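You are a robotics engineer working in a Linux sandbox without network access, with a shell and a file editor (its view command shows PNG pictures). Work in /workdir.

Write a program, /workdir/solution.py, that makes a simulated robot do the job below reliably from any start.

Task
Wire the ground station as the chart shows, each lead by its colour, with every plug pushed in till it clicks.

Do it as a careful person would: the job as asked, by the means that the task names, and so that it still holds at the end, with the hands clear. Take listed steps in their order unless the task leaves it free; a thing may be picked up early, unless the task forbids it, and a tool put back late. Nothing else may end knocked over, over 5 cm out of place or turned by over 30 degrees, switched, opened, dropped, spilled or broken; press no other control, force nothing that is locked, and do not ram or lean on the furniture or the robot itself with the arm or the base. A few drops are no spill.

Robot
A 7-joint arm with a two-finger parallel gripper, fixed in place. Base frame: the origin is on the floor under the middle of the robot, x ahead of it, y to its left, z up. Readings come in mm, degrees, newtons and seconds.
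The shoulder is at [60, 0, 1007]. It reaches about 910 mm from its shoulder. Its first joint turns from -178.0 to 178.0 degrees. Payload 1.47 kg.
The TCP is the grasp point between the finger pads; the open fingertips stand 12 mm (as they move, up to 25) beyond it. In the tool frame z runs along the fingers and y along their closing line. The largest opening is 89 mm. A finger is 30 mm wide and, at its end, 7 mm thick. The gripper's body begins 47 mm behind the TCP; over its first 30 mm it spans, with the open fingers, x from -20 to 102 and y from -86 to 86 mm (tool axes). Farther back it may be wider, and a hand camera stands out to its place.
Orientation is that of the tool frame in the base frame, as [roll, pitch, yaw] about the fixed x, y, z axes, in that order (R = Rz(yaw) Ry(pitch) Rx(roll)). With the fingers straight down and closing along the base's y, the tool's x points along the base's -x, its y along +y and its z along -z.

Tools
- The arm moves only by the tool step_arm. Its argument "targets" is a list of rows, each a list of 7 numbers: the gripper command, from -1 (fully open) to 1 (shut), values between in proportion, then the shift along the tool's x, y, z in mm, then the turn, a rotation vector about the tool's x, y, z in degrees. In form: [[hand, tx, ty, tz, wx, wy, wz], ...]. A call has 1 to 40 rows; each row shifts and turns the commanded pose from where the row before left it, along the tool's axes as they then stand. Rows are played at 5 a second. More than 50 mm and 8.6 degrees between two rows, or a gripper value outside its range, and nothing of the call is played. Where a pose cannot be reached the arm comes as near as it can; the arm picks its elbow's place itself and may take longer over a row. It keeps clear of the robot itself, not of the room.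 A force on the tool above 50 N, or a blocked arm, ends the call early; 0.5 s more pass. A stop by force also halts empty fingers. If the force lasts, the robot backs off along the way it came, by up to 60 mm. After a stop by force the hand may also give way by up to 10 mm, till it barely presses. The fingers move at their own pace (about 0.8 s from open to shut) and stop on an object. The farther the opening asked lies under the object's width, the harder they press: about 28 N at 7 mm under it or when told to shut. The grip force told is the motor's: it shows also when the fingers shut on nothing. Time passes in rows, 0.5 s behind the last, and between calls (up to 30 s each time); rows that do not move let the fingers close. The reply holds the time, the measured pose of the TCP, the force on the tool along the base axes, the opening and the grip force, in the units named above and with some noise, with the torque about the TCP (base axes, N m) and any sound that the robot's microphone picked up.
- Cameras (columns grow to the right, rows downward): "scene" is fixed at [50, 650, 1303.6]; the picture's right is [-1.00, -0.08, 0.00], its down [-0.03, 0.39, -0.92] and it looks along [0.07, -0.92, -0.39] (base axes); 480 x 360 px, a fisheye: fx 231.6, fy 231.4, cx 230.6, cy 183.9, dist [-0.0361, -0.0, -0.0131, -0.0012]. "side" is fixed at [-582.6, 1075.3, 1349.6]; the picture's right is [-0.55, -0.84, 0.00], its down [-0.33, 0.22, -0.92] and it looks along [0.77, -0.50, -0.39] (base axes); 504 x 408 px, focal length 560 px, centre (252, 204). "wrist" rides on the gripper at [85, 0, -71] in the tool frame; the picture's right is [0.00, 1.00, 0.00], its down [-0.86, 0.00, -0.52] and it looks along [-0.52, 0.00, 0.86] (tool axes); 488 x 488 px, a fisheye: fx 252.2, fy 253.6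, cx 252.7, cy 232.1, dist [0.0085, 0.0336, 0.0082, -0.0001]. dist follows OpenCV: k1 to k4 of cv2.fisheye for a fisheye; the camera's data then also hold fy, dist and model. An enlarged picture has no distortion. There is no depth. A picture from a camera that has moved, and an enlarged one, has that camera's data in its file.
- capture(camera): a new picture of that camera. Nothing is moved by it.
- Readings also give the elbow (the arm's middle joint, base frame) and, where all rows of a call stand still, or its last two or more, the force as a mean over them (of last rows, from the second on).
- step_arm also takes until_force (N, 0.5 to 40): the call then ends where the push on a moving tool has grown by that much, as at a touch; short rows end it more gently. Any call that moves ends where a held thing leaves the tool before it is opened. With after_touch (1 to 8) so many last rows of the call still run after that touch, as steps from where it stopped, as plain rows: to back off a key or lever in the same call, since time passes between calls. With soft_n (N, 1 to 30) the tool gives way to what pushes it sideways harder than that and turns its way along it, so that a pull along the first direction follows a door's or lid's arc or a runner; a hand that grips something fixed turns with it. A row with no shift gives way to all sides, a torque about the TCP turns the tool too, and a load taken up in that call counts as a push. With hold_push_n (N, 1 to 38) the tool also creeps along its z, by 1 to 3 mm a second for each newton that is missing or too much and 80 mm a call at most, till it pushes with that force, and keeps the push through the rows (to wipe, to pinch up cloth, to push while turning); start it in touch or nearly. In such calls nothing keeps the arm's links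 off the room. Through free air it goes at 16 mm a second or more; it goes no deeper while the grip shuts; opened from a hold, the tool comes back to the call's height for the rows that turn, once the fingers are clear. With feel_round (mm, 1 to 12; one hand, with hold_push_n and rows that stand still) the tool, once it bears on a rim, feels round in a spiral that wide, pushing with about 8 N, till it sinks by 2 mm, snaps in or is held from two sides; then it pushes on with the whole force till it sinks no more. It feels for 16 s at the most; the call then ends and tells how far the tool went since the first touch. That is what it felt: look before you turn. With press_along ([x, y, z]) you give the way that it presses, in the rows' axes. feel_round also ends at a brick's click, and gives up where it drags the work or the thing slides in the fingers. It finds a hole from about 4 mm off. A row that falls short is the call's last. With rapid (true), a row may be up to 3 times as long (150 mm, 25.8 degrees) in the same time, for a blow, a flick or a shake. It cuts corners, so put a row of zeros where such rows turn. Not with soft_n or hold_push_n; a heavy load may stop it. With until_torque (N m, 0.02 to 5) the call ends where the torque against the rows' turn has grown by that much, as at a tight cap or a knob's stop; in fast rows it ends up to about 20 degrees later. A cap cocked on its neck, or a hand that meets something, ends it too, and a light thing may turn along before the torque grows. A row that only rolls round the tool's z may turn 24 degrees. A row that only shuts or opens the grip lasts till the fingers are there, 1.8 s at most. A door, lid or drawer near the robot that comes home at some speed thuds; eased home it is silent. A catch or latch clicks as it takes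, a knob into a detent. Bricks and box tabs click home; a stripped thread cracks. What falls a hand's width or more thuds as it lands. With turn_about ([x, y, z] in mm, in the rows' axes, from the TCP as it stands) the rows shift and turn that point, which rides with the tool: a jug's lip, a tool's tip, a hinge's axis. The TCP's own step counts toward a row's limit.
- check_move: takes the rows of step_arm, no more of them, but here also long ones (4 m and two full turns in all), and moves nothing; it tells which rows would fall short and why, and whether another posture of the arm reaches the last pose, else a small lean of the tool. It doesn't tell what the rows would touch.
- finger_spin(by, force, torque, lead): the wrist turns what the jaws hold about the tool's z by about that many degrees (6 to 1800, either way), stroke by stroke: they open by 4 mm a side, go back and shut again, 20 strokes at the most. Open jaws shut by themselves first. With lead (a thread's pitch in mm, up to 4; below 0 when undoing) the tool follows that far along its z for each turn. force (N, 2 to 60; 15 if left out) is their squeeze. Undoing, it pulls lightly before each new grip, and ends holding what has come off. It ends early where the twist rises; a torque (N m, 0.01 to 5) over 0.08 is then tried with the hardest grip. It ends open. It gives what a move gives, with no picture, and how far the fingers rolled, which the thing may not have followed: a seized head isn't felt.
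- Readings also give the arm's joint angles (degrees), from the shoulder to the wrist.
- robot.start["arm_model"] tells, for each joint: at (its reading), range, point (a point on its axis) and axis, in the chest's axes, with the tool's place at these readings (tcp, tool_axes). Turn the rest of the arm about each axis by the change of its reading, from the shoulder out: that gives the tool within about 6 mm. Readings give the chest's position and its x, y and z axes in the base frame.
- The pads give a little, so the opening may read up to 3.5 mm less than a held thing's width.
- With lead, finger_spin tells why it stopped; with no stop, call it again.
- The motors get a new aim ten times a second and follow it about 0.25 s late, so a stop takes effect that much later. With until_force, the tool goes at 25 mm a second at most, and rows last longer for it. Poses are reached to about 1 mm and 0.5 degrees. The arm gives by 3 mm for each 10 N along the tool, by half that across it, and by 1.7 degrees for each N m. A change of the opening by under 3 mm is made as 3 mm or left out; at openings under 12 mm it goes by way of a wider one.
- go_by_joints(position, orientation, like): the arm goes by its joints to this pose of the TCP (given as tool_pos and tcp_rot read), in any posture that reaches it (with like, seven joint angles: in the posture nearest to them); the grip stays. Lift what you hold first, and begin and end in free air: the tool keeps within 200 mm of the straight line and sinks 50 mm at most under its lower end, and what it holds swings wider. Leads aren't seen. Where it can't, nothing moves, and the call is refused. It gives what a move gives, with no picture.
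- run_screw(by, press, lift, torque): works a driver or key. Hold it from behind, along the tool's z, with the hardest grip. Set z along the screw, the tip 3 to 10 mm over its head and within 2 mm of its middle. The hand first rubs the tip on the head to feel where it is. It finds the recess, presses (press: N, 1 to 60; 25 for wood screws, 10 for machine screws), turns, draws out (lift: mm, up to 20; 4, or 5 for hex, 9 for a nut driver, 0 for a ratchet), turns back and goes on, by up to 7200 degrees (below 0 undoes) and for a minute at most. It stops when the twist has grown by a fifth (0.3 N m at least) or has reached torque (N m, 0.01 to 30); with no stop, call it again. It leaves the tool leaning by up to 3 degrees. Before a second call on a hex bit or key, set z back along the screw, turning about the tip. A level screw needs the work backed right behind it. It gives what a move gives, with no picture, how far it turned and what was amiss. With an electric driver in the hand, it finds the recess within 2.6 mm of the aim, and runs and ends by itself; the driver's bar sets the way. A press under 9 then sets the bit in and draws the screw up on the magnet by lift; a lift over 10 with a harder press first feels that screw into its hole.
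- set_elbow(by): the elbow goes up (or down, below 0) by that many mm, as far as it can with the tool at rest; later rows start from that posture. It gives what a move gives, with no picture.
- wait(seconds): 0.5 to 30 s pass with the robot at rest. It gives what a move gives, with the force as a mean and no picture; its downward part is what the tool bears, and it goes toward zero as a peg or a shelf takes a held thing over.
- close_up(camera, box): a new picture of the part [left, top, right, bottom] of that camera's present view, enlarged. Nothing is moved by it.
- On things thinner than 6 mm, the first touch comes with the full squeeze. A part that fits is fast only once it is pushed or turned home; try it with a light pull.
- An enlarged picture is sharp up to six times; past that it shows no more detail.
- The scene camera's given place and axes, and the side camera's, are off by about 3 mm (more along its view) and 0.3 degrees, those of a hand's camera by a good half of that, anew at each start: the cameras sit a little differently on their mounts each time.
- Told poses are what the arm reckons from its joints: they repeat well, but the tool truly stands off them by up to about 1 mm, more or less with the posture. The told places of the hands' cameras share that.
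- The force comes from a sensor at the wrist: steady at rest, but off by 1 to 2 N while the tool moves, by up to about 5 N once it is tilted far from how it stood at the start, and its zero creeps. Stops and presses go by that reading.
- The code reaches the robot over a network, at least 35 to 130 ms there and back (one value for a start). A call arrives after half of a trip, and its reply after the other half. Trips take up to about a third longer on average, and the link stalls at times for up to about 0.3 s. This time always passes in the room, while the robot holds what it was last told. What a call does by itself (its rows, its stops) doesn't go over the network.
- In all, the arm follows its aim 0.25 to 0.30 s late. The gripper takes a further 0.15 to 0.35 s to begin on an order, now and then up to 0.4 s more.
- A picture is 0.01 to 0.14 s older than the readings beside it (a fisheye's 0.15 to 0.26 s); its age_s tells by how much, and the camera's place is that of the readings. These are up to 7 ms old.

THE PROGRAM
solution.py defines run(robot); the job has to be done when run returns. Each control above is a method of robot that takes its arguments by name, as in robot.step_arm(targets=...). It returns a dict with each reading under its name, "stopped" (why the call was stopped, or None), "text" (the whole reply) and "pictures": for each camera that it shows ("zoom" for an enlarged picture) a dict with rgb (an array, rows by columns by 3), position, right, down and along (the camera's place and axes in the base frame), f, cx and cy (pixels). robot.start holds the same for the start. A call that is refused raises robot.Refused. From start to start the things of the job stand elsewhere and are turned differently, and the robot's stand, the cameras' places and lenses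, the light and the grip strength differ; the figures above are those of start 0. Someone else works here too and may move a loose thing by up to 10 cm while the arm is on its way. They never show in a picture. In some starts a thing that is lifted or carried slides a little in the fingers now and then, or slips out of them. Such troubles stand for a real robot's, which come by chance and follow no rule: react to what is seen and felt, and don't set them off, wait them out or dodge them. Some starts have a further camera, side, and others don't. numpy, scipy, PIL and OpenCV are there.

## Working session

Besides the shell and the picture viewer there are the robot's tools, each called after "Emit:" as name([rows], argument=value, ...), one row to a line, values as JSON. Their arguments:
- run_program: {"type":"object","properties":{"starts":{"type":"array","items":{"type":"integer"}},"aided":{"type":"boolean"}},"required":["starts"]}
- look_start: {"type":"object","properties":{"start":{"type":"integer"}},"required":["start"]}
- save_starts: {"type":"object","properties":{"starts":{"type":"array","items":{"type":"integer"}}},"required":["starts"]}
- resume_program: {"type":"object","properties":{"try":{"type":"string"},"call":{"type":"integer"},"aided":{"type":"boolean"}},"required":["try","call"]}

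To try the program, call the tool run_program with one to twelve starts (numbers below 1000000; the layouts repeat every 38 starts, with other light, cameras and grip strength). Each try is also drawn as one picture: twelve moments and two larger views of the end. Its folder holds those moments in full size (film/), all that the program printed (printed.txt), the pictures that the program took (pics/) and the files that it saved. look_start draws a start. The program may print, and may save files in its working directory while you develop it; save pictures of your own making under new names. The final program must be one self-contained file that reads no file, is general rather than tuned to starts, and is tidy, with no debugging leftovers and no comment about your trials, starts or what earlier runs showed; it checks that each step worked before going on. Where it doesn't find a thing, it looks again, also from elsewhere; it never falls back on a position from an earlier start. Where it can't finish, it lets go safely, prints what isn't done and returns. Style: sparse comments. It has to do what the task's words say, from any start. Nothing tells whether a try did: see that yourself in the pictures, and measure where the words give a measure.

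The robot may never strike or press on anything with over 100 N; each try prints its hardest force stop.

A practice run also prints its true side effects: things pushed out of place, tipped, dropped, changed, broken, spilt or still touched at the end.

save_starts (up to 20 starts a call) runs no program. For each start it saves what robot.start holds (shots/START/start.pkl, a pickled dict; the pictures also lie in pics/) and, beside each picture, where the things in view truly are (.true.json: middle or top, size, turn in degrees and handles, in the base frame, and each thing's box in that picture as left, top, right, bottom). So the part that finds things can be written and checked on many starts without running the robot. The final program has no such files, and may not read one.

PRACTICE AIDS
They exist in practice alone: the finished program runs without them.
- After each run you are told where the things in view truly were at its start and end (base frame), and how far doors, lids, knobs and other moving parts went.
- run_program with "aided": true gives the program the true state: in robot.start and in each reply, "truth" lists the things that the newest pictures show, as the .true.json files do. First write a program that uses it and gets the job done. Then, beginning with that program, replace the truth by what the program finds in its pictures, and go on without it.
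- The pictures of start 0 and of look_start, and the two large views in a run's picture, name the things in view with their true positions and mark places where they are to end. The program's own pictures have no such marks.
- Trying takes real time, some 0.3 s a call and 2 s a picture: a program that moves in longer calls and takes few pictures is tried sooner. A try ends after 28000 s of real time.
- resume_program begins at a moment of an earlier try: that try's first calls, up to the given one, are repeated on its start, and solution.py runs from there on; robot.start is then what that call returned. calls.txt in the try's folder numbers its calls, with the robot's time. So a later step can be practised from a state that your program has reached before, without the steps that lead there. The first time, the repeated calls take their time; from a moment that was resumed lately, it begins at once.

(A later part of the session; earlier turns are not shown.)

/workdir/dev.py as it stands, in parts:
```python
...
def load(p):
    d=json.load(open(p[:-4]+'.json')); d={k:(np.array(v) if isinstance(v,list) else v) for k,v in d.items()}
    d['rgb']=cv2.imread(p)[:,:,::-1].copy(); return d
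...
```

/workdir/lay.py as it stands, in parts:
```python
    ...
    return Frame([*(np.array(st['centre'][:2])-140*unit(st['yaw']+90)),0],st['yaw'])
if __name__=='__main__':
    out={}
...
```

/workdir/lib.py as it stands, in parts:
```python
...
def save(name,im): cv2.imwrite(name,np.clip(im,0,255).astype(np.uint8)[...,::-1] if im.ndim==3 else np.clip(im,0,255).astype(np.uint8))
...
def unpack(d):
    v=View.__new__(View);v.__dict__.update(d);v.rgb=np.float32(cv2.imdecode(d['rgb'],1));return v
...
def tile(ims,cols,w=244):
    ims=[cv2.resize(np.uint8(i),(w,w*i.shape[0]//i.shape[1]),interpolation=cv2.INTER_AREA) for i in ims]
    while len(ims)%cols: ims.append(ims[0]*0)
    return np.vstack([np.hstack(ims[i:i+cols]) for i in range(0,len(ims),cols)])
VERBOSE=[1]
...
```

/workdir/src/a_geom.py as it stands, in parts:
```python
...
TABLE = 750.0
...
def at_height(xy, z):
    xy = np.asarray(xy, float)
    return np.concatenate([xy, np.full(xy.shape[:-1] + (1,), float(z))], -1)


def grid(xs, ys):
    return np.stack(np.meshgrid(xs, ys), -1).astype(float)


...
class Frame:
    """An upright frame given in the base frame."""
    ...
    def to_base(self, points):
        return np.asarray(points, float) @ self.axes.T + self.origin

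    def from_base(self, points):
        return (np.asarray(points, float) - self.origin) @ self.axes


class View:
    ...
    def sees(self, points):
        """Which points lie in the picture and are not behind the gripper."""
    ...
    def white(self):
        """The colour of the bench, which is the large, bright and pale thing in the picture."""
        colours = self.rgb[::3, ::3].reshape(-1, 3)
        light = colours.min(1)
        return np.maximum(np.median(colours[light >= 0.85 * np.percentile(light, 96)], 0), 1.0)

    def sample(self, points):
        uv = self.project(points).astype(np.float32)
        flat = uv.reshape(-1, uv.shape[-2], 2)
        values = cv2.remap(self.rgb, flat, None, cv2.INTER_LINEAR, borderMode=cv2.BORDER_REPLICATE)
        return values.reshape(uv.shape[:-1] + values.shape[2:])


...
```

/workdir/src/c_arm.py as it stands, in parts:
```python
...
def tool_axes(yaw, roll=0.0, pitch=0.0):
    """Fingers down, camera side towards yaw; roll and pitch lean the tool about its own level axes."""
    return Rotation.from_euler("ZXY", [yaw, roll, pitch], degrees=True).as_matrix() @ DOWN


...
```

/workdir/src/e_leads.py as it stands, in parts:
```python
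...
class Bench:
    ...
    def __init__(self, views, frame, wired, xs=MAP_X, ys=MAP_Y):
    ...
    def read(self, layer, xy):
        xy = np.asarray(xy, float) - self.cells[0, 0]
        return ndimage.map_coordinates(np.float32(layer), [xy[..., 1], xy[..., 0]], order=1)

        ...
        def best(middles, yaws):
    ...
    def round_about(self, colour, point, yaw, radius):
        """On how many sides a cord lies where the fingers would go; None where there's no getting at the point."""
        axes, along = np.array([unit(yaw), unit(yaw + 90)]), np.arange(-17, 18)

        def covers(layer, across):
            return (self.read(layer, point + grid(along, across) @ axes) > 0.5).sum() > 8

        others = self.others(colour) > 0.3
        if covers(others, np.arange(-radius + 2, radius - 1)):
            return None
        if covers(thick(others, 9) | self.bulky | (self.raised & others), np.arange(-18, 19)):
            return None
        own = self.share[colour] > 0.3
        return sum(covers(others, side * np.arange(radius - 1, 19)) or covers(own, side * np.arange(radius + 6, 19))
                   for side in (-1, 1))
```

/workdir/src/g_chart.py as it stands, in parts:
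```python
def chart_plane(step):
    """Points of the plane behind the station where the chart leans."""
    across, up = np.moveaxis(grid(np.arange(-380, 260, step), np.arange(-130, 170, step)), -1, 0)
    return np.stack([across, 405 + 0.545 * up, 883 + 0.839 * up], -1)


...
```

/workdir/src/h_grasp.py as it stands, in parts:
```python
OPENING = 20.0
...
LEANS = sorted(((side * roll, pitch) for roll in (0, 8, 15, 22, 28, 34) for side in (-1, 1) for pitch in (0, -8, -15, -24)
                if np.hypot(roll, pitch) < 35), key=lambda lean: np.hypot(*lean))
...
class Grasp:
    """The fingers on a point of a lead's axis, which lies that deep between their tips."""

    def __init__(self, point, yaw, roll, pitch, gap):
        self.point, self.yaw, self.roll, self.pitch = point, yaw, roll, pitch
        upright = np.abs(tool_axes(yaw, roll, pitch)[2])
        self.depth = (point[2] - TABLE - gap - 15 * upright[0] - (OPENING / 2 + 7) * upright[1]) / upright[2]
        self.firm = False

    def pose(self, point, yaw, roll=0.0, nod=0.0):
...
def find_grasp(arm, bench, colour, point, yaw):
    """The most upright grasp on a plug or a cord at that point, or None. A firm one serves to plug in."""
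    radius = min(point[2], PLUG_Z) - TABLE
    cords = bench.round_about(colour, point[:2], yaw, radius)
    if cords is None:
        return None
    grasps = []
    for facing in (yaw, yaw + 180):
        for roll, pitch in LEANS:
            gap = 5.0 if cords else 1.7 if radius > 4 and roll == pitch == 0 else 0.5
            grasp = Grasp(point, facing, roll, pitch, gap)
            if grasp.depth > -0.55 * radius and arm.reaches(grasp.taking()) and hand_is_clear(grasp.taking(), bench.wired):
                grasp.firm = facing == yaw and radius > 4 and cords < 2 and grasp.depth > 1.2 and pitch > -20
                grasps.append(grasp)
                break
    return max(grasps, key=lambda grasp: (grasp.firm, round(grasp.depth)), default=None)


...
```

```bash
class Job:
    def __init__(self, robot):
        self.arm = Arm(robot)
        self.chart, self.wired = None, {}
        self.setbacks, self.chance = Counter(), np.random.default_rng(0)
        self.calibrated = False
        self.held, self.resting_place = None, None

    def empty_sockets(self):
        return [socket for socket in range(8) if socket not in self.wired]

    def search_room(self):
        """Yields rough frames of the station: from where the hand is, then from further places."""
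        arm = self.arm
        views = [arm.look()]
        offset = arm.measured()[0] - SHOULDER
        for swing in (None, 0, -45, 45):
            if swing is not None:
                arm.frame = Frame([*SHOULDER[:2], 0.0], heading(offset) + swing - 90)
                if not arm.upright([0, 380, 1150, 90, 0, -20]):
                    continue
                views = views[1 if swing == 0 else 0:] + [arm.look()]
            frame, score = locate_station(views)
            note("locate", round(score, 2), frame and frame.origin, frame and frame.yaw)  # dev
            if score > 0.22:
                yield frame

    def find_station(self):
        """Finds the station by its sockets. The first time this also tells how the camera sits on the gripper."""
        arm, sockets = self.arm, self.empty_sockets()
        for rough in self.search_room():
            arm.frame = rough
            arm.upright(arm.camera_pose(0, -50, 1130, 90))
            arm.fingers(OPENING)
            views = [arm.look_from(x, -130, 965, yaw) for x, yaw in ((30, 15), (280, 15), (-30, 165), (-290, 165))]
            if self.calibrated:
                slack, needed = [50, 50, 1.0, 3] + [0.01] * 6, (len(sockets) + 1) // 2
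            else:
                arm.offset = np.mean([view.told_offset for view in views], 0)
                slack, needed = [50, 50, 1.0, 10] + [2.5] * 3 + [0.3] * 3, 5
            start = snap_to_rings(views, rough) if sockets else rough
            frame, mount, seen = fit_station(views, start, sockets or range(8), arm.mount, arm.offset, slack)
            if len(seen) >= needed:
                arm.frame, arm.mount, self.calibrated = frame, mount, True
                note("frame", frame.origin, frame.yaw, "shoulder", arm.shoulder())  # dev
                return
        raise Trouble("the station was not found")

    def study_chart(self):
        arm = self.arm
        sides = (1, -1) if arm.shoulder()[0] > -75 else (-1, 1)
        for y, z in ((-20, 1130), (60, 1180)):
            for side in sides:
                arm.go(arm.camera_pose(-75 + 90 * side, y, z, 90 - 90 * side, 35 * side), rest=2)
                self.chart = (read_chart(arm.look_closely(chart_plane(20)[2:-2, 4:-4]), arm.frame)
                              or read_chart(arm.look(), arm.frame))
                if self.chart:
                    return
        raise Trouble("the chart could not be read")

    def view_socket(self, socket, other_side=False):
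        """Goes to where the camera looks at the socket from the front and above."""
        arm, x = self.arm, SOCKET_X[socket]
        side = 1 if (arm.outward([x, -120]) < 90) != other_side else -1
        arm.go(arm.camera_pose(x + 50 * side, -120, 956, 90 - 75 * side), rest=2)

    def sight_socket(self, socket):
        """Corrects the station's frame by the socket and its neighbours; tells whether the station had kept its place."""
        arm = self.arm
        sockets = [near for near in self.empty_sockets() if abs(SOCKET_X[near] - SOCKET_X[socket]) < 110]
        for other_side in (False, True):
            self.view_socket(socket, other_side)
            frame, _, seen = fit_station([arm.look()], arm.frame, sockets, arm.mount, arm.offset,
                                         [20, 20, 0.01, 0.5] + [0.01] * 6)
            if socket in seen:
                moved = np.linalg.norm((frame.to_base(socket_points()) - arm.frame.to_base(socket_points()))[socket])
                arm.frame = frame
                return moved < 5
        arm.go(arm.camera_pose(0, -50, 1130, 90, 0, -20), rest=2)
        self.find_station()
        return False

    def survey(self, further=False):
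        y, z = (-130, 1080) if further else (-80, 1040)
        places = sorted((-340, 0, 340), key=lambda x: x * -np.sign(self.arm.pose()[0]))
        views = [self.arm.look_from(x, y, z, 90, 0, -20) for x in places]
        keep("survey", views, self)  # dev
        return Bench(views, self.arm.frame, self.wired)

    def choose(self, bench):
        """The next step, and the plug's grasp if there is one."""
        plugs, options = {}, []
        for colour, sockets in self.chart.items():
            missing = sum(socket not in self.wired for socket in sockets)
            plugs[colour] = bench.plugs(colour)[:missing] if missing else []
            if missing == 1 and not plugs[colour]:
                socket = next(socket for socket in sockets if socket in self.wired)
                cord = max((bench.follow(colour, [SOCKET_X[socket] + x, -35], -90) for x in (-16, -8, 0, 8, 16)), key=len)
                if len(cord) > 8:
                    plugs[colour] = [Plug(cord[-1] + 4 * (cord[-1] - cord[-3]), None, cord[::-1])]
        for colour in (colour for colour in plugs if plugs[colour]):
            step = next_for(colour, self.chart[colour], plugs[colour], self.wired)
            grasp = None if step.plug.yaw is None else grasp_plug(self.arm, bench, colour, *step.plug[:2])
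            effort = 0.0 if grasp and grasp.firm else 0.7 if grasp else 1.2
            cost = burden(step, self.chart[colour], plugs) + effort + 3.0 * (self.setbacks[colour] // 4)
            note("  option", colour, step.socket, round(cost, 1), grasp and (grasp.firm, grasp.roll, grasp.pitch, round(grasp.depth, 1)))  # dev
            options.append((cost, step, grasp))
        if not options:
            raise Trouble("no loose plug is in sight")
        return min(options, key=lambda option: option[0])[1:]

    def examine(self, colour, plug, facing):
        """Looks closely at a plug, from above and aslant, and returns its grasp or None."""
        arm, views = self.arm, []
        for ahead, half in ((-10, 45), (80, 32)):
            arm.go(arm.camera_pose(*(plug.middle + ahead * unit(facing)), TRAVEL_Z + 71, facing), rest=2)
            views.append(arm.look_closely(at_height(plug.middle + grid([-half, half], [-half, half]), PLUG_Z)))
        outline = at_height(plug.middle + grid([-17, 17], [-7, 7]) @ turn("z", plug.yaw)[:2, :2].T, TABLE + 3)
        plain = [view for view in views if not behind_station(arm.frame.from_base(view.pos), outline).any()]
        fit, misfit = fit_plug(plain or views[:1], arm.frame, colour, [*plug.middle, PLUG_Z, plug.yaw, 0],
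                               [10, 10, 3 if len(plain) == 2 else 0.3, 10, 0.5])
        note("fit", colour, fit, round(misfit, 2), len(plain))  # dev
        keep("examine", views, self)  # dev
        if misfit > 0.25:
            raise Trouble(f"the {colour} plug is not where it was seen")
        near = Bench(views[:1], arm.frame, self.wired, *(fit[:2, None].round() + np.arange(-45.0, 46.0)))
        return grasp_plug(arm, near, colour, fit[:2], fit[3], fit[2] if fit[2] > PLUG_Z + 3.5 else PLUG_Z)

    def take(self, colour, grasp, widths):
        arm, above = self.arm, grasp.taking(80)
        arm.fingers(OPENING)
        arm.go([*above[:2], TRAVEL_Z, *above[3:]], above)
        stopped = arm.move(grasp.taking(12), grasp.taking(), pace=4, until_force=5, rest=2)
        if stopped and np.linalg.norm(arm.pose()[:3] - grasp.taking()[:3]) > 2.0:
            raise Trouble(f"the fingers met something beside the {colour} lead")
        arm.fingers(0)
        note("took", colour, grasp.taking(), round(grasp.depth, 1), arm.width(), arm.force())  # dev
        if not widths[0] < arm.width() < widths[1]:
            raise Trouble(f"the fingers shut on {arm.width():.0f} mm instead of the {colour} lead")
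        self.held, self.resting_place = grasp, (grasp.point[:2], grasp.yaw, grasp.roll)

    def lay_down(self, place, yaw, roll=0.0):
        arm, grasp = self.arm, self.held
        height = grasp.held_point(arm.pose())[2]
        arm.go(grasp.pose(at_height(place, max(height, TABLE + 30)), yaw, roll), pace=15, until_force=10)
        arm.move(grasp.pose(at_height(place, grasp.point[2] + 1), yaw, roll), pace=4, until_force=4)
        self.let_go()

    def let_go(self):
        arm, self.held = self.arm, None
        arm.fingers(max(OPENING, arm.width() + 4) if arm.grip == 1.0 else OPENING)
        pose = arm.pose()
        if pose[2] < TRAVEL_Z - 5:
            along = tool_axes(*pose[3:])[:, 2]
            arm.go([*(pose[:3] + along * (TRAVEL_Z - pose[2]) / along[2] - [0, 3, 0]), *pose[3:]], pace=20)

    def withdraw(self):
        """Puts down what the fingers hold and brings the hand up."""
        try:
            if self.held and self.arm.holds():
                self.lay_down(*self.resting_place)
        except Trouble as trouble:
            print(trouble)
        try:
            self.let_go()
        except Trouble as trouble:
            print(trouble)

    def clear_plug(self, bench, step, grasp):
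        """Moves a plug into the open, by itself or by its cord."""
        arm, colour, plug = self.arm, step.colour, step.plug
        room = bench.room(colour, arm.shoulder())
        anchors = [socket for socket in self.chart[colour] if socket in self.wired]
        options = []
        for index in [None] * bool(grasp) + list(range(5, len(plug.cord) - 3, 4)):
            if index is not None:
                point, yaw = plug.cord[index], heading(plug.cord[index - 3] - plug.cord[index + 3])
                if bench.read(bench.share[colour], [point])[0] < 0.3:
                    continue
                height = PLUG_Z if bench.read(thick(bench.share[colour] > 0.3, 9), [point])[0] > 0.5 else CORD_Z
                grasp = find_grasp(arm, bench, colour, at_height(point, height), yaw)
            if grasp:
                anchor = (anchors[0], 5 * (len(plug.cord) - (index or 0)) - 35) if anchors else None
                score, place = best_shift(bench, room, plug, grasp.point[:2], anchor)
                doubt = self.chance.uniform(0, 4 * self.setbacks[colour]) + 3 * max(1 - grasp.depth, 0)
                options.append((score - doubt, index, grasp, place))
        if not options or max(option[0] for option in options) < -500:
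            raise Trouble(f"there is no getting at the {colour} lead")
        score, index, grasp, place = max(options, key=lambda option: option[0])
        note("shift", colour, index, round(score, 1), grasp.point, place)  # dev
        if index is None:
            grasp = self.examine(colour, plug, grasp.yaw)
            if not grasp:
                raise Trouble(f"there is no getting at the {colour} plug")
        self.take(colour, grasp, (1.5, 19))
        arm.go(grasp.taking(25), pace=10)
        level = np.clip(wrap(2 * grasp.yaw) / 2, -40, 40) if index is None else 0.0
        self.lay_down(place, grasp.yaw - level)

    def carry(self, bench, step):
        """Brings the held plug before its socket."""
        arm, grasp, x = self.arm, self.held, SOCKET_X[step.socket]
        lifted = grasp.taking((CARRY_Z - grasp.point[2]) / np.cos(np.radians(np.hypot(grasp.roll, grasp.pitch))))
        path = [lifted]
        if step.first:
            stage = np.array([x + (56 * step.side if is_short(self.chart[step.colour]) else 0), LANE_Y])
            if step.side * (stage[0] - grasp.point[0]) > 0:
                path.append(grasp.pose(at_height(stage, CARRY_Z), 90 - 90 * step.side))
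                self.resting_place = (stage, 90 - 90 * step.side)
        arm.go(*path, grasp.pose([x, -45, CARRY_Z], 90), pace=20)
        arm.go(grasp.pose([x, -42, SOCKET_Z], 90), pace=5, until_force=8, rest=3)
        note("carried", arm.width(), arm.force())  # dev
        keep("hand", [arm.look_closely(grasp.held_point(arm.pose()) + at_height(grid([-25, 25], [-15, 35]), 0))], self)  # dev
        if not 11.5 < arm.width() < 15.5:
            raise Trouble(f"the {step.colour} plug slipped in the fingers")

    def push_home(self, socket, ahead):
        """Pushes the held plug in from that far before home, rocking it and giving way sideways, till it clicks."""
        arm, grasp = self.arm, self.held
        home = np.array([SOCKET_X[socket], -PLUG_HALF - GRIP_BEHIND, SOCKET_Z])
        zero, drift, flex, push, felt, arm.sounds = arm.force(), np.zeros(3), 0.0, 0.0, False, ""
        rocking = np.array([[0, 0, 0, 0, 0, 2], [0, 0, 0, 2, 0, 0], [0, 0, 0, 0, 0, -2], [0, 0, 0, -2, 0, 0]])
        while ahead < 15 and push < 27 and "snap" not in arm.sounds:
            pose = grasp.pose(home + drift + [0, ahead, 0.25 * flex], 90, nod=-0.18 * flex)
            stopped = arm.move(*(pose + rocking if push > 3.5 else []), pose, pace=3, rest=2)
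            force, offset = arm.force() - zero, grasp.held_point(arm.pose()) - home
            push = -force[1]
            note(" push", ahead, offset, force, arm.sounds)  # dev
            if stopped or offset[1] > 4:
                break
            if push > 7 and offset[1] < -7:
                if felt:
                    break
                arm.play([[1.0] + [0.0] * 6] * 10, hold_push_n=9, feel_round=5,
                         press_along=tool_axes(*pose[3:])[1].tolist())
                arm.aim, felt = arm.measured(), True
                offset = grasp.held_point(arm.pose()) - home
                note(" felt", offset, arm.force() - zero, arm.state["stopped"])  # dev
                drift, ahead, flex = offset * [1, 0, 1], offset[1], 0.0
                continue
            drift += [0.25, 0.0, 0.15] * force * (push > 2)
            ahead += 2
            flex = max(ahead - offset[1] - 1, 0) * (push > 2)
        arm.move(grasp.pose(home + drift + [0, min(offset[1], 1.0) - 0.5, 0], 90), pace=3)
        return "snap" in arm.sounds

    def plug_in(self, step):
        arm, grasp = self.arm, self.held
        if not self.push_home(step.socket, -15):
            point = grasp.held_point(arm.pose())
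            arm.move(grasp.pose([point[0], -45, point[2]], 90), pace=3)
            arm.go(grasp.pose([point[0], -50, CARRY_Z], 90), pace=10)
            raise Trouble(f"the {step.colour} plug did not click into socket {step.socket + 1}")
        self.wired[step.socket] = step.colour
        self.let_go()

    def next_step(self, further):
        bench = self.survey(further)
        step, grasp = self.choose(bench)
        note("step", step.colour, step.socket, self.arm.state["time_s"], self.arm.state["joint angles"])  # dev
        self.setbacks[step.colour] += 1
        if grasp and grasp.firm and self.setbacks[step.colour] % 4:
            if not self.sight_socket(step.socket):
                raise Trouble("the station has moved")
            grasp = self.examine(step.colour, step.plug, grasp.yaw)
            if grasp and grasp.firm:
                self.take(step.colour, grasp, (11.5, 15.5))
                self.carry(bench, step)
                self.plug_in(step)
                self.setbacks[step.colour] = 0
                return
        self.clear_plug(bench, step, grasp)

    def inspect(self):
        """Looks at every plug that has clicked; one that is not home any more is struck off."""
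        arm = self.arm
        for socket, colour in sorted(self.wired.items()):
            self.view_socket(socket)
            middle = [SOCKET_X[socket], -PLUG_HALF, SOCKET_Z]
            view = arm.look_closely(middle + at_height(grid([-35, 35], [-45, 15]), 0))
            fit, misfit = fit_plug([view], arm.frame, colour, [*middle, 90, 0], [10, 10, 0.1, 1, 0.2])
            note("inspect", socket, fit - [*middle, 90, 0], round(misfit, 2))  # dev
            keep("inspect", [view], self)  # dev
        return True

    def work(self):
        self.find_station()
        self.study_chart()
        troubled = 0
        for _ in range(30):
            try:
                if not self.empty_sockets() and self.inspect():
                    return
                self.next_step(troubled % 3 == 2)
                troubled = 0
            except Trouble as trouble:
                print(trouble)
                note("TROUBLE", trouble)  # dev
                troubled += 1
                self.withdraw()


def run(robot):
    job = Job(robot)
    try:
        job.work()
    except (Trouble, robot.Refused) as trouble:
        print(trouble)
    finally:  # dev
        dump(job)  # dev
    job.withdraw()
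    if job.empty_sockets():
        print("Not done: no plug has clicked into sockets", [socket + 1 for socket in job.empty_sockets()])
    else:
        print("All eight plugs have clicked home.")
E
cat > devhead.py <<'E'

import pickle
LOG=open('log.txt','w');KEPT=[]
def _fmt(x):
    if isinstance(x,np.ndarray): return np.round(x.astype(float),1).tolist()
    if isinstance(x,(float,np.floating)): return round(float(x),2)
    if isinstance(x,np.generic): return x.item()
    if isinstance(x,(list,tuple)): return [_fmt(v) for v in x]
    return x
def note(*a): print(*[_fmt(x) for x in a],file=LOG,flush=True)
def note_reply(arm):
    s=arm.state
    h=[l for l in s['text'].splitlines() if l.startswith('heard')]
    if s['stopped'] or h or 'out of reach' in s['text']: note('   !',s['time_s'],str(s['stopped'])[:90],h,'REACH' if 'out of reach' in s['text'] else '',arm.pose(),s['grip_width'])
def _pack(v):
    d=dict(v.__dict__);d['rgb']=cv2.imencode('.png',np.uint8(v.rgb))[1];return d
def keep(tag,views,job):
    a=job.arm;g=job.held
    KEPT.append(dict(tag=tag,views=[_pack(v) for v in views],F=(a.frame.origin,a.frame.yaw),wired=dict(job.wired),t=a.state['time_s'],pose=a.pose(),grasp=g and dict(g.__dict__)))
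def dump(job):
    pickle.dump(KEPT,open('kept.pkl','wb'));note('end',job.wired,job.arm.state['time_s'])
    json.dump({'F':[job.arm.frame.origin.tolist(),job.arm.frame.yaw]},open('frame.json','w'))
import json
E
cat > build.py <<'E'
import sys,glob
src=''.join(open(f).read() for f in sorted(glob.glob('/workdir/src/[a-y]_*.py')))
if 'final' in sys.argv: src=''.join(l for l in src.splitlines(True) if not l.rstrip().endswith('# dev'))
else: src+=open('/workdir/devhead.py').read()
compile(src,'solution.py','exec');open('/workdir/solution.py','w').write(src)
E
cat >> lib.py <<'E'
VERBOSE=[1]
def _fmt(x):
    if isinstance(x,np.ndarray): return np.round(x.astype(float),1).tolist()
    if isinstance(x,(float,np.floating)): return round(float(x),2)
    if isinstance(x,np.generic): return x.item()
    if isinstance(x,(list,tuple)): return [_fmt(v) for v in x]
    return x
def note(*a):
    if VERBOSE[0]: print(*[_fmt(x) for x in a])
def keep(*a): pass
def fake_job(F,wired={}):
    j=Job.__new__(Job);a=j.arm=Arm.__new__(Arm);a.frame=F
    j.wired=dict(wired);j.chart={'red':[1,2],'yellow':[0,4],'green':[5,6],'blue':[3,7]};j.setbacks=Counter();j.chance=np.random.default_rng(0);return j
E
cat > t9.py <<'E'
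from lib import *
for s in (38,41,43,48,55,56,62,74):
    D=pickle.load(open(f'runs/013_start{s}/data.pkl','rb'));F=Frame(*D['F'])
    t=time.time();print(s,read_chart(unpack(D['chart'][0]),F))
    B=Bench([unpack(d) for d in D['top']],F,{});j=fake_job(F);VERBOSE[0]=s in (38,55)
    st,g=j.choose(B);print('  ->',st.colour,st.socket,g and g.firm,B.front_edge(),round(time.time()-t,1))
E
python3 build.py; python3 t9.py
```

```text
chart [[118, 171, 'yellow'], [154, 171, 'red'], [214, 170, 'red'], [249, 170, 'blue'], [306, 170, 'yellow'], [342, 170, 'green'], [410, 169, 'green'], [465, 169, 'blue']]
38 {'red': [1, 2], 'yellow': [0, 4], 'green': [5, 6], 'blue': [3, 7]}
  plug red 0.98 [-218.5, -109.0] -4.0 250 [-482.1, -86.6]
  plug red 0.97 [-469.0, -88.0] 176.0 250 [-205.5, -111.7]
  plug yellow 1.0 [32.0, -48.0] -4.0 435 [-415.9, -16.7]
  plug yellow 0.99 [-404.5, -17.0] 176.0 435 [42.6, -51.3]
  plug yellow 0.84 [-695.0, -31.5] -94.0 60 [-699.4, 43.0]
  plug green 1.0 [372.0, -63.0] -4.0 245 [120.7, -10.8]
  plug green 0.97 [134.5, -11.0] 164.0 245 [386.4, -64.1]
  plug blue 0.96 [395.5, -15.0] 8.0 470 [-83.9, -80.3]
  plug blue 0.95 [-70.0, -78.0] -172.0 470 [409.6, -13.0]
  option red 2 0.0 [True, 0, 0, 4.8]
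  option yellow 4 1.4 [False, 8, 0, -0.9]
  option green 5 1.7 None
  option blue 3 0.2 [True, 0, 0, 4.8]
  -> red 2 True [-152.     -0.01] 3.0
chart [[113, 137, 'red'], [170, 171, 'red'], [206, 172, 'blue'], [262, 107, 'yellow'], [262, 173, 'yellow'], [297, 174, 'green'], [363, 176, 'green'], [415, 177, 'blue']]
41 None
  -> red 2 True [-140.      0.01] 3.1
43 {'red': [1, 2], 'yellow': [0, 4], 'green': [5, 6], 'blue': [3, 7]}
  -> blue 7 True [-142.      0.01] 2.3
48 {'red': [1, 2], 'yellow': [0, 4], 'green': [5, 6], 'blue': [3, 7]}
  -> red 2 True [-172.      0.07] 2.3
55 {'red': [1, 2], 'yellow': [0, 4], 'green': [5, 6], 'blue': [3, 7]}
  plug red 0.99 [-222.0, -73.0] 0.0 250 [-486.5, -80.6]
  plug red 0.97 [-474.0, -79.0] -180.0 250 [-209.5, -73.0]
  plug yellow 0.99 [36.0, -88.0] 0.0 440 [-416.7, -82.2]
  plug yellow 0.98 [-403.5, -87.0] -180.0 435 [45.5, -88.0]
  plug green 1.0 [54.0, -29.0] 174.0 245 [312.5, -52.0]
  plug green 0.99 [298.0, -52.0] -6.0 245 [40.4, -23.6]
  plug blue 0.98 [-102.5, -24.0] 178.0 470 [381.5, -21.3]
  plug blue 0.95 [368.0, -22.0] 0.0 470 [-115.9, -24.1]
  option red 2 0.7 [True, 0, 0, 1.5]
  option yellow 4 0.5 [True, 0, 0, 4.8]
  option green 5 1.4 [False, 15, 0, -3.0]
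  option blue 3 2.6 [False, -28, 0, -2.2]
  -> yellow 4 True [-158.     -0.01] 2.1
chart [[0, 95, 'yellow'], [32, 165, 'red'], [94, 167, 'red'], [131, 168, 'blue'], [189, 169, 'yellow'], [225, 170, 'green'], [292, 172, 'green'], [346, 173, 'blue']]
56 None
  -> red 2 True [-176.      0.05] 2.2
62 {'red': [1, 2], 'yellow': [0, 4], 'green': [5, 6], 'blue': [3, 7]}
  -> red 2 True [-174.      0.02] 3.2
74 {'red': [1, 2], 'yellow': [0, 4], 'green': [5, 6], 'blue': [3, 7]}
  -> red 2 True [-184.      0.05] 3.0
```

```bash
cd /workdir && python3 - <<'E'
s=open('src/g_chart.py').read()
s=s.replace('np.arange(-380, 260, step), np.arange(-130, 170, step)','np.arange(-480, 330, step), np.arange(-110, 150, step)')
open('src/g_chart.py','w').write(s)
s=open('src/e_leads.py').read()
s=s.replace('"""On how many sides a cord lies where the fingers would go; None where there\'s no getting at the point."""','"""Whether a cord lies where the right and the left finger would go; None where the point is covered."""')
s=s.replace('''        return sum(covers(others, side * np.arange(radius - 1, 19)) or covers(own, side * np.arange(radius + 6, 19))
                   for side in (-1, 1))''','''        return [covers(others, side * np.arange(radius - 1, 19)) or covers(own, side * np.arange(radius + 6, 19))
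                for side in (-1, 1)]''')
open('src/e_leads.py','w').write(s)
s=open('src/h_grasp.py').read()
s=s.replace('''    def __init__(self, point, yaw, roll, pitch, gap):
        self.point, self.yaw, self.roll, self.pitch = point, yaw, roll, pitch
        upright = np.abs(tool_axes(yaw, roll, pitch)[2])
        self.depth = (point[2] - TABLE - gap - 15 * upright[0] - (OPENING / 2 + 7) * upright[1]) / upright[2]
        self.firm = False
''','''    def __init__(self, point, yaw, roll, pitch, gaps):
        """gaps tells how far the right and the left finger are to stay above the bench."""
        self.point, self.yaw, self.roll, self.pitch, self.firm = point, yaw, roll, pitch, False
        rise = tool_axes(yaw, roll, pitch)[2]
        spare = min(side * across * rise[1] - gap for side, gap in zip((1, -1), gaps) for across in (6, OPENING / 2 + 7))
        self.depth = (point[2] - TABLE - 15 * abs(rise[0]) + spare) / -rise[2]
''')
s=s.replace('''    for facing in (yaw, yaw + 180):
        for roll, pitch in LEANS:
            gap = 5.0 if cords else 1.7 if radius > 4 and roll == pitch == 0 else 0.5
            grasp = Grasp(point, facing, roll, pitch, gap)
            if grasp.depth > -0.55 * radius and''','''    for facing, beside in ((yaw, cords), (yaw + 180, cords[::-1])):
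        for roll, pitch in LEANS:
            gap = 1.7 if radius > 4 and roll == pitch == 0 else 0.5
            grasp = Grasp(point, facing, roll, pitch, [5.0 if cord else gap for cord in beside])
            if grasp.depth > -0.4 * radius and''').replace('cords < 2','not all(cords)')
open('src/h_grasp.py','w').write(s)
s=open('src/j_job.py').read()
s=s.replace('chart_plane(20)[2:-2, 4:-4]','chart_plane(20)[2:-2, 5:-7]')
open('src/j_job.py','w').write(s)
E
python3 build.py; python3 t9.py | grep -v plug | head -30
```

```text
chart [[218, 151, 'yellow'], [254, 151, 'red'], [314, 150, 'red'], [349, 150, 'blue'], [406, 150, 'yellow'], [442, 150, 'green'], [510, 149, 'green'], [565, 149, 'blue']]
38 {'red': [1, 2], 'yellow': [0, 4], 'green': [5, 6], 'blue': [3, 7]}
  option red 2 0.0 [True, 0, 0, 4.8]
  option yellow 4 1.4 [False, 8, 0, -0.9]
  option green 5 1.7 None
  option blue 3 0.2 [True, 0, 0, 4.8]
  -> red 2 True [-152.     -0.01] 2.4
chart [[213, 117, 'red'], [270, 151, 'red'], [306, 152, 'blue'], [362, 87, 'yellow'], [362, 153, 'yellow'], [397, 154, 'green'], [463, 156, 'green'], [515, 157, 'blue']]
41 None
  -> red 2 True [-140.      0.01] 2.8
43 {'red': [1, 2], 'yellow': [0, 4], 'green': [5, 6], 'blue': [3, 7]}
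  -> blue 7 True [-142.      0.01] 2.5
48 {'red': [1, 2], 'yellow': [0, 4], 'green': [5, 6], 'blue': [3, 7]}
  -> red 2 True [-172.      0.07] 3.1
55 {'red': [1, 2], 'yellow': [0, 4], 'green': [5, 6], 'blue': [3, 7]}
  option red 2 0.7 [True, 0, 0, 1.5]
  option yellow 4 0.5 [True, 0, 0, 4.8]
  option green 5 1.4 [False, 15, 0, 1.7]
  option blue 3 2.6 [False, -28, 0, -2.2]
  -> yellow 4 True [-158.     -0.01] 2.7
chart [[95, 144, 'yellow'], [132, 145, 'red'], [194, 147, 'red'], [231, 148, 'blue'], [289, 149, 'yellow'], [325, 150, 'green'], [392, 152, 'green'], [446, 153, 'blue']]
56 {'red': [1, 2], 'yellow': [0, 4], 'green': [5, 6], 'blue': [3, 7]}
  -> red 2 True [-176.      0.05] 2.6
62 {'red': [1, 2], 'yellow': [0, 4], 'green': [5, 6], 'blue': [3, 7]}
  -> red 2 True [-174.      0.02] 2.6
74 {'red': [1, 2], 'yellow': [0, 4], 'green': [5, 6], 'blue': [3, 7]}
  -> red 2 True [-184.      0.05] 2.5
```

Emit:
run_program(starts=[43,37])

```text
start 43: the program ran to its end; ended at 1293 s after 597 calls; force stops 0; side effects: none; picture: runs/014_start43/film.png
truly, at the start (base frame, mm): red lead middle [360.0, -209.0, 754.0]; red plug middle [426.0, -106.0, 756.0], turned -34.0 degrees; red plug middle [289.0, -309.0, 756.0], turned 146.0 degrees; yellow lead middle [370.0, -308.0, 753.0]; yellow plug middle [552.0, -185.0, 756.0], turned -55.0 degrees; yellow plug middle [191.0, -436.0, 756.0], turned 125.0 degrees; green lead middle [1.0, -634.0, 754.0]; green plug middle [98.0, -556.0, 756.0], turned -50.0 degrees; green plug middle [-92.0, -717.0, 756.0], turned 130.0 degrees; blue lead middle [42.0, -496.0, 753.0]; blue plug middle [206.0, -332.0, 756.0], turned -46.0 degrees; blue plug middle [-127.0, -656.0, 756.0], turned 134.0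 degrees
truly, at the end (base frame, mm): red lead middle [233.0, -348.0, 785.0]; red plug middle [311.0, -365.0, 790.0], turned -136.0 degrees; red plug middle [248.0, -426.0, 790.0], turned -135.0 degrees; yellow lead middle [192.0, -357.0, 769.0]; yellow plug middle [349.0, -330.0, 790.0], turned -135.0 degrees; yellow plug middle [153.0, -523.0, 790.0], turned -136.0 degrees; green lead middle [46.0, -528.0, 762.0]; green plug middle [116.0, -559.0, 790.0], turned -134.0 degrees; green plug middle [40.0, -517.0, 761.0], turned 5.0 degrees; blue lead middle [-131.0, -624.0, 672.0]; blue plug middle [-199.0, -641.0, 461.0], turned 117.0 degrees; blue plug middle [-14.0, -683.0, 791.0], turned -135.0 degrees; top plate middle [-183.0, -928.0, 767.0], turned -139.0 degrees; ground station middle [267.0, -626.0, 848.0], turned -136.0 degrees; motor arm middle [-350.0, -935.0, 767.0], turned 49.0 degrees; motor arm middle [-305.0, -986.0, 767.0], turned 42.0 degrees
truly, parts that move: yellow mailer right inner wall turns from 90 (shut) to 0 (open) degrees: -0 at the start, -0 to -0 on the way, -0 at the end
the arm stopped on its way (out of reach)
the arm stopped on its way (out of reach)
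the arm stopped on its way (stopped in row 3: the force on the tool changed by as much as was asked; the commanded pose now lies on the row's line, as far along as the tool got)
the green plug did not click into socket 7
the green plug did not click into socket 7
the arm stopped on its way (out of reach)
the fingers met something beside the green lead
the arm stopped on its way (out of reach)
the arm stopped on its way (out of reach)
the arm stopped on its way (stopped in row 4: the held thing left the tool; the commanded pose is now the measured one)
the green plug did not click into socket 7
the fingers shut on 0 mm instead of the blue lead
the fingers shut on 0 mm instead of the blue lead
Not done: no plug has clicked into sockets [4, 7]

start 37: the program ran to its end; ended at 573 s after 317 calls; force stops 0; side effects: none; picture: runs/014_start37/film.png
truly, at the start (base frame, mm): red lead middle [394.0, 246.0, 754.0]; red plug middle [396.0, 368.0, 756.0], turned -3.0 degrees; red plug middle [385.0, 124.0, 756.0], turned 177.0 degrees; yellow lead middle [434.0, 137.0, 753.0]; yellow plug middle [446.0, 356.0, 756.0], turned -2.0 degrees; yellow plug middle [428.0, -83.0, 756.0], turned 178.0 degrees; green lead middle [455.0, -350.0, 754.0]; green plug middle [458.0, -225.0, 756.0], turned 0.0 degrees; green plug middle [458.0, -475.0, 756.0], turned 180.0 degrees; blue lead middle [407.0, -201.0, 753.0]; blue plug middle [403.0, 32.0, 756.0], turned 0.0 degrees; blue plug middle [405.0, -433.0, 756.0], turned -180.0 degrees; ground station middle [658.0, -80.0, 848.0], turned -84.0 degrees
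truly, at the end (base frame, mm): red lead middle [421.0, 69.0, 784.0]; red plug middle [483.0, 119.0, 790.0], turned -85.0 degrees; red plug middle [491.0, 31.0, 790.0], turned -84.0 degrees; yellow lead middle [403.0, 25.0, 769.0]; yellow plug middle [480.0, 170.0, 790.0], turned -84.0 degrees; yellow plug middle [507.0, -103.0, 790.0], turned -85.0 degrees; green lead middle [449.0, -211.0, 785.0]; green plug middle [511.0, -155.0, 790.0], turned -84.0 degrees; green plug middle [521.0, -253.0, 790.0], turned -85.0 degrees; blue lead middle [423.0, -187.0, 770.0]; blue plug middle [496.0, -21.0, 789.0], turned -83.0 degrees; blue plug middle [526.0, -334.0, 790.0], turned -84.0 degrees; ground station middle [658.0, -80.0, 848.0], turned -84.0 degrees; top plate middle [527.0, -635.0, 767.0], turned -94.0 degrees; motor arm middle [414.0, -759.0, 767.0], turned 94.0 degrees
truly, parts that move: yellow mailer right inner wall turns from 90 (shut) to 0 (open) degrees: -0 at the start, -0 to -0 on the way, -0 at the end
the arm stopped on its way (stopped in row 6: the held thing left the tool; the commanded pose is now the measured one)
All eight plugs have clicked home.
```

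```bash
cd /workdir && grep -v -e '^  plug' -e '^ push' -e '^rings' -e '^  option' runs/014_start43/log.txt | cut -c1-190 | head -120
```

```text
locate 0.45 [162.0, -517.2, 0.0] -135.5
frame [168.5, -525.5, 0.0] -135.56 shoulder [-290.5, -451.2, 1007.0]
chart [[179, 146, 'yellow'], [215, 146, 'red'], [276, 146, 'red'], [312, 146, 'blue'], [370, 146, 'yellow'], [406, 146, 'green'], [475, 146, 'green'], [530, 145, 'blue']]
step blue 7 35.9 [-119.8, 42.5, 9.3, 63.9, 13.4, 66.8, -72.4]
fit blue [301.7, -114.4, 757.5, -0.1, -0.1] 0.06 2
took blue [297.2, -114.4, 776.7, -0.1, 0.0, 0.0] 4.8 12.7 [0.2, 0.1, 0.1]
carried 12.7 [0.3, 0.1, -0.0]
   ! 78.4 stopped in row 10: it sank and bears again, or is held from two sides; the commanded pose  []  [239.6, -25.2, 809.8, 90.9, -2.1, 0.4] 12.7
 felt [0.3, -6.3, -0.4] [0.3, -8.2, 0.2] stopped in row 10: it sank and bears again, or is held from two sides; the commanded pose is now the measured one
   ! 91.9 None ['heard: snap']  [239.6, -21.9, 809.3, 89.4, 0.0, -0.7] 12.7
step green 5 106.1 [-83.7, -62.8, 45.5, 160.8, 50.3, 58.8, -27.7]
shift green None 19.2 [78.5, -27.3, 756.5] [65.5, -75.6]
fit green [74.0, -28.0, 757.8, 175.8, -0.0] 0.05 2
   ! 121.7 stopped in row 23: the force on the tool changed by as much as was asked; the commanded po []  [76.6, -37.2, 779.0, 175.6, -21.9, -0.4] 19.6
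took green [77.8, -37.8, 780.0, 175.8, -22.0, 0.0] -0.4 14.0 [0.0, -0.2, 0.3]
step green 5 144.7 [-78.3, -58.5, 41.8, 161.3, 44.6, 54.5, -23.2]
fit green [61.7, -76.4, 756.8, 179.9, -0.0] 0.06 2
took green [66.2, -76.4, 776.7, 179.9, 0.0, 0.0] 4.8 12.7 [0.2, -0.0, -0.0]
carried 12.7 [0.1, -0.1, -0.0]
   ! 188.0 None ['heard: snap']  [61.4, -20.1, 810.3, 89.9, 0.2, 0.0] 12.7
step green 6 200.8 [-100.1, -80.3, 53.0, 158.3, 64.3, 77.7, -38.5]
shift green 25 20.1 [82.5, -99.6, 752.0] [21.8, -64.6]
   ! 207.8 None [] REACH [-4.6, -105.2, 897.5, -25.6, 0.1, -4.2] 19.6
TROUBLE the arm stopped on its way (out of reach)
   ! 211.4 None [] REACH [-320.6, -134.3, 942.4, 83.2, -0.1, -19.2] 19.6
TROUBLE the arm stopped on its way (out of reach)
step green 6 219.1 [-109.9, 38.2, -14.6, 64.7, 29.6, 74.9, -82.5]
shift green 29 15.1 [73.8, -80.4, 752.0] [30.5, -55.4]
   ! 232.7 stopped in row 22: the force on the tool changed by as much as was asked; the commanded po []  [74.0, -80.3, 775.2, -70.9, -0.2, 0.2] 19.6
took green [73.8, -80.4, 775.5, -71.0, 0.0, 0.0] 1.5 2.4 [0.0, -1.2, 0.2]
   ! 240.1 stopped in row 3: the force on the tool changed by as much as was asked; the commanded pos []  [55.2, -71.3, 801.5, -72.1, 0.0, -0.3] 2.4
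TROUBLE the arm stopped on its way (stopped in row 3: the force on the tool changed by as much as was asked; the commanded pose now lies on the row's line, as far along as the tool got)
   ! 245.8 stopped in row 6: the force on the tool changed by as much as was asked; the commanded pos []  [75.1, -78.0, 794.4, -70.9, 0.3, 0.5] 2.4
step green 6 261.5 [-74.0, -56.4, 38.9, 162.2, 41.0, 51.9, -20.5]
shift green 21 9.6 [100.0, -103.9, 752.0] [17.7, -56.4]
took green [100.0, -103.9, 775.5, -48.5, 0.0, 0.0] 1.5 2.4 [0.0, -0.3, 0.2]
step green 6 299.1 [-148.6, 77.8, 129.1, 158.1, -66.6, 82.0, 60.9]
shift green 13 -31.7 [23.6, -106.8, 752.0] [-1.4, -63.5]
took green [23.6, -106.8, 775.5, -57.5, 0.0, 0.0] 1.5 2.0 [-0.1, 0.1, 0.1]
   ! 329.4 None ['heard: thud']  [-341.6, -135.4, 944.3, 89.9, -0.1, -20.1] 20.0
step green 6 335.4 [-147.2, 86.4, 111.9, 59.8, -84.7, 95.6, -39.5]
shift green 5 20.6 [8.2, -120.6, 752.0] [116.4, -58.1]
took green [8.2, -120.6, 775.5, -87.5, 0.0, 0.0] 1.5 2.4 [-0.0, 0.1, 0.1]
   ! 370.1 None ['heard: thud']  [329.0, -136.8, 943.5, 90.0, 0.0, -19.9] 19.6
step green 6 376.2 [-99.2, -79.2, 52.9, 158.5, 63.8, 76.7, -37.8]
fit green [73.6, -121.8, 762.3, 204.8, 0.1] 0.08 2
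took green [77.7, -119.9, 776.7, 204.8, 0.0, 0.0] 10.6 12.7 [0.0, 0.0, 0.2]
carried 12.7 [-1.4, -0.3, 0.0]
 felt [2.7, -15.3, 4.4] [-2.4, -7.8, -0.6] None
TROUBLE the green plug did not click into socket 7
step green 6 463.7 [-99.5, -79.2, 52.9, 158.5, 63.9, 76.6, -38.1]
fit green [73.5, -110.7, 757.9, 169.1, -0.1] 0.06 2
took green [78.0, -111.6, 776.7, 169.1, 0.0, 0.0] 4.8 12.7 [-0.1, 0.1, 0.4]
carried 13.2 [-0.5, 0.0, 0.2]
   ! 514.7 stopped in row 10: it sank and bears again, or is held from two sides; the commanded pose  []  [158.0, -21.7, 816.5, 89.7, 0.1, -0.3] 12.7
 felt [-2.0, -2.6, 6.3] [0.2, -7.9, 1.4] stopped in row 10: it sank and bears again, or is held from two sides; the commanded pose is now the measured one
TROUBLE the green plug did not click into socket 7
   ! 544.3 stopped in row 8: the force on the tool changed by as much as was asked; the commanded pos []  [77.7, -111.1, 813.9, 169.2, 0.0, 0.0] 12.7
step green 6 556.8 [-104.8, -95.6, 40.1, 158.6, 57.6, 96.8, -41.0]
shift green 25 -67.5 [149.0, -54.6, 752.0] [154.2, -74.0]
   ! 564.3 None [] REACH [-3.6, -95.4, 915.9, -27.6, 0.2, -5.9] 20.0
TROUBLE the arm stopped on its way (out of reach)
step red 2 574.3 [-112.4, 42.0, -3.2, 63.6, 22.0, 68.3, -76.0]
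fit red [-237.9, -70.3, 758.0, 11.5, -0.0] 0.06 2
took red [-242.3, -71.2, 776.7, 11.5, 0.0, 0.0] 4.8 12.7 [-0.1, -0.2, 0.1]
carried 12.7 [0.0, -0.1, 0.0]
   ! 618.8 None ['heard: snap']  [-125.8, -19.8, 809.7, 89.9, -0.2, -0.4] 12.7
step red 1 632.8 [-113.0, 42.1, -2.4, 63.4, 21.4, 68.4, -76.1]
fit red [-293.6, -111.7, 758.5, 164.8, -0.0] 0.07 2
took red [-289.3, -112.9, 776.7, 164.8, 0.0, 0.0] 4.8 14.0 [-0.1, -0.1, -0.0]
carried 14.0 [-0.2, 0.1, -0.2]
   ! 676.7 None ['heard: snap']  [-214.3, -22.4, 809.4, 90.0, -0.1, -0.4] 13.2
step yellow 4 692.0 [32.6, -61.3, -110.9, 61.4, -40.0, 74.2, -49.3]
shift yellow None 22.2 [-85.5, -46.4, 756.5] [-85.5, -81.4]
fit yellow [-81.2, -48.1, 758.4, 350.5, -0.1] 0.05 2
took yellow [-87.2, -56.8, 780.0, 350.5, 22.0, 0.0] -0.4 13.6 [-0.2, -0.1, -0.3]
step yellow 4 728.0 [30.3, -70.5, -95.2, 60.6, -56.6, 80.7, -44.1]
fit yellow [-80.5, -84.8, 757.8, -1.0, -0.1] 0.06 2
took yellow [-85.0, -84.7, 776.7, -1.0, 0.0, 0.0] 4.8 12.7 [-0.1, 0.0, 0.2]
carried 12.7 [-0.2, 0.3, -0.2]
   ! 772.9 None ['heard: snap']  [9.4, -19.4, 809.5, 89.9, 0.1, -0.2] 12.7
step green 6 786.5 [-2.6, -52.2, -31.1, 162.2, -39.8, 51.8, 40.1]
shift green 25 20.1 [91.8, -56.0, 756.5] [56.8, -56.0]
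   ! 800.4 stopped in row 20: the force on the tool changed by as much as was asked; the commanded po []  [95.8, -57.4, 786.7, -98.8, -8.0, -0.1] 19.6
TROUBLE the fingers met something beside the green lead
step green 6 814.0 [-74.9, -57.0, 39.5, 162.1, 41.8, 52.5, -21.2]
shift green 49 -21.1 [96.7, -56.0, 756.5] [163.8, -123.2]
   ! 821.9 None [] REACH [-34.8, -81.1, 902.8, -49.6, 0.0, -5.7] 19.6
TROUBLE the arm stopped on its way (out of reach)
step green 6 832.5 [-110.2, 37.8, -13.6, 64.8, 28.4, 74.5, -81.9]
shift green 37 23.0 [94.8, -84.0, 756.5] [70.1, -108.8]
took green [95.9, -86.8, 777.3, 112.5, 0.0, -8.0] 4.0 14.0 [-0.4, 0.0, 0.8]
step green 6 863.2 [-74.5, -56.5, 39.2, 162.0, 41.0, 52.1, -20.8]
shift green 17 -35.3 [117.9, -56.3, 752.0] [185.0, -123.4]
   ! 869.2 None [] REACH [-18.5, -79.3, 903.4, -12.3, -0.2, -5.7] 19.6
TROUBLE the arm stopped on its way (out of reach)
step yellow 0 878.8 [-113.2, 42.1, -2.2, 63.7, 21.8, 68.0, -76.4]
fit yellow [-339.4, -24.4, 757.9, 157.6, -0.1] 0.05 2
   ! 899.4 stopped in row 23: the force on the tool changed by as much as was asked; the commanded po []  [-334.8, -28.8, 776.9, 157.5, -8.0, 0.2] 19.6
took yellow [-336.3, -28.8, 777.6, 157.6, -8.0, 0.0] 3.7 13.2 [0.1, 0.2, 0.2]
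   ! 902.3 stopped in row 4: the held thing left the tool; the commanded pose is now the measured one []  [-331.2, -38.0, 836.1, 150.8, -7.0, 0.1] 0.0
TROUBLE the arm stopped on its way (stopped in row 4: the held thing left the tool; the commanded pose is now the measured one)
step yellow 0 914.9 [-112.1, 38.1, -10.9, 64.1, 26.9, 74.5, -81.2]
fit yellow [-332.0, -16.4, 758.0, 152.0, 0.0] 0.09 2
shift yellow None 18.3 [-328.0, -18.5, 756.5] [-378.0, -18.5]
fit yellow [-332.0, -16.8, 757.3, 152.1, 0.2] 0.08 2
took yellow [-332.4, -20.2, 779.4, 332.1, 8.0, -8.0] 1.6 13.2 [-0.2, 0.2, 0.3]
   ! 952.0 stopped in row 7: the force on the tool changed by as much as was asked; the commanded pos []  [-379.7, -18.1, 779.9, -0.3, -0.0, -7.9] 13.2
step yellow 0 966.7 [31.7, -60.8, -111.0, 63.2, -39.9, 72.6, -48.7]
fit yellow [-355.9, -18.4, 757.8, 164.6, -0.0] 0.09 2
took yellow [-351.5, -19.6, 776.7, 164.6, 0.0, 0.0] 4.8 12.7 [-0.1, 0.2, 0.3]
carried 12.7 [-0.4, 0.2, -0.1]
   ! 1011.2 None ['heard: snap']  [-266.3, -21.4, 808.5, 89.6, -0.2, -0.4] 12.7
step green 6 1026.0 [49.1, -44.8, -151.9, 64.2, -1.2, 65.9, -65.8]
shift green 21 -64.2 [70.1, -102.6, 756.5] [161.9, -127.1]
took green [70.1, -102.6, 780.0, 110.5, 0.0, 0.0] 1.5 13.6 [-0.4, 0.3, 0.4]
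step green 6 1058.3 [83.8, 75.7, -127.9, 159.1, 61.4, 72.5, -36.3]
shift green 21 -6.0 [141.1, -94.1, 752.0] [73.5, -112.3]
took green [141.1, -94.1, 775.5, -115.0, 0.0, 0.0] 1.5 3.2 [-0.2, 0.3, 0.2]
step green 6 1097.1 [75.1, 86.8, -125.8, 158.2, 68.3, 84.2, -41.1]
```

```bash
cd /workdir && cat > sv.py <<'E'
# sv.py rundir tag first count [cols width]
import sys
from lib import *
VERBOSE[0]=0
def top(k,x0=-600,x1=600,y0=-260,y1=40):
    F=Frame(*k['F']);pts=at_height(grid(np.arange(x0,x1),np.arange(y0,y1)),755);acc=np.zeros(pts.shape);best=np.full(pts.shape[:2],1e9)
    for v in map(unpack,k['views']):
        eye=F.from_base(v.pos);seen=v.sees(F.to_base(pts));d=np.linalg.norm(pts-eye,axis=-1)
        m=seen&(d<best);acc[m]=v.sample(F.to_base(pts))[m]/v.white()*215;best[m]=d[m]
    im=np.uint8(np.clip(acc[::-1],0,255)).copy();cv2.putText(im,f"{k['t']:.0f}",(5,30),0,1,(0,0,0),2);return im
if __name__=='__main__':
    K=[k for d in sys.argv[1].split(',') for k in pickle.load(open(glob.glob(f'runs/{d}')[0]+'/kept.pkl','rb')) if k['tag']==sys.argv[2]]
    K=eval('K['+sys.argv[3]+']') if ':' in sys.argv[3] else [K[int(i)] for i in sys.argv[3].split(',')]
    cols,w=(int(sys.argv[4]),int(sys.argv[5])) if len(sys.argv)>4 else (2,720) if sys.argv[2]=='survey' else (6,220)
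    ims=[top(k) for k in K] if sys.argv[2]=='survey' else [unpack(v).rgb for k in K for v in k['views']]
    save('pics/sv.png',tile(ims,cols,w))
E
python3 sv.py 014_start43 survey 0:14
```

```text
(no output)
```

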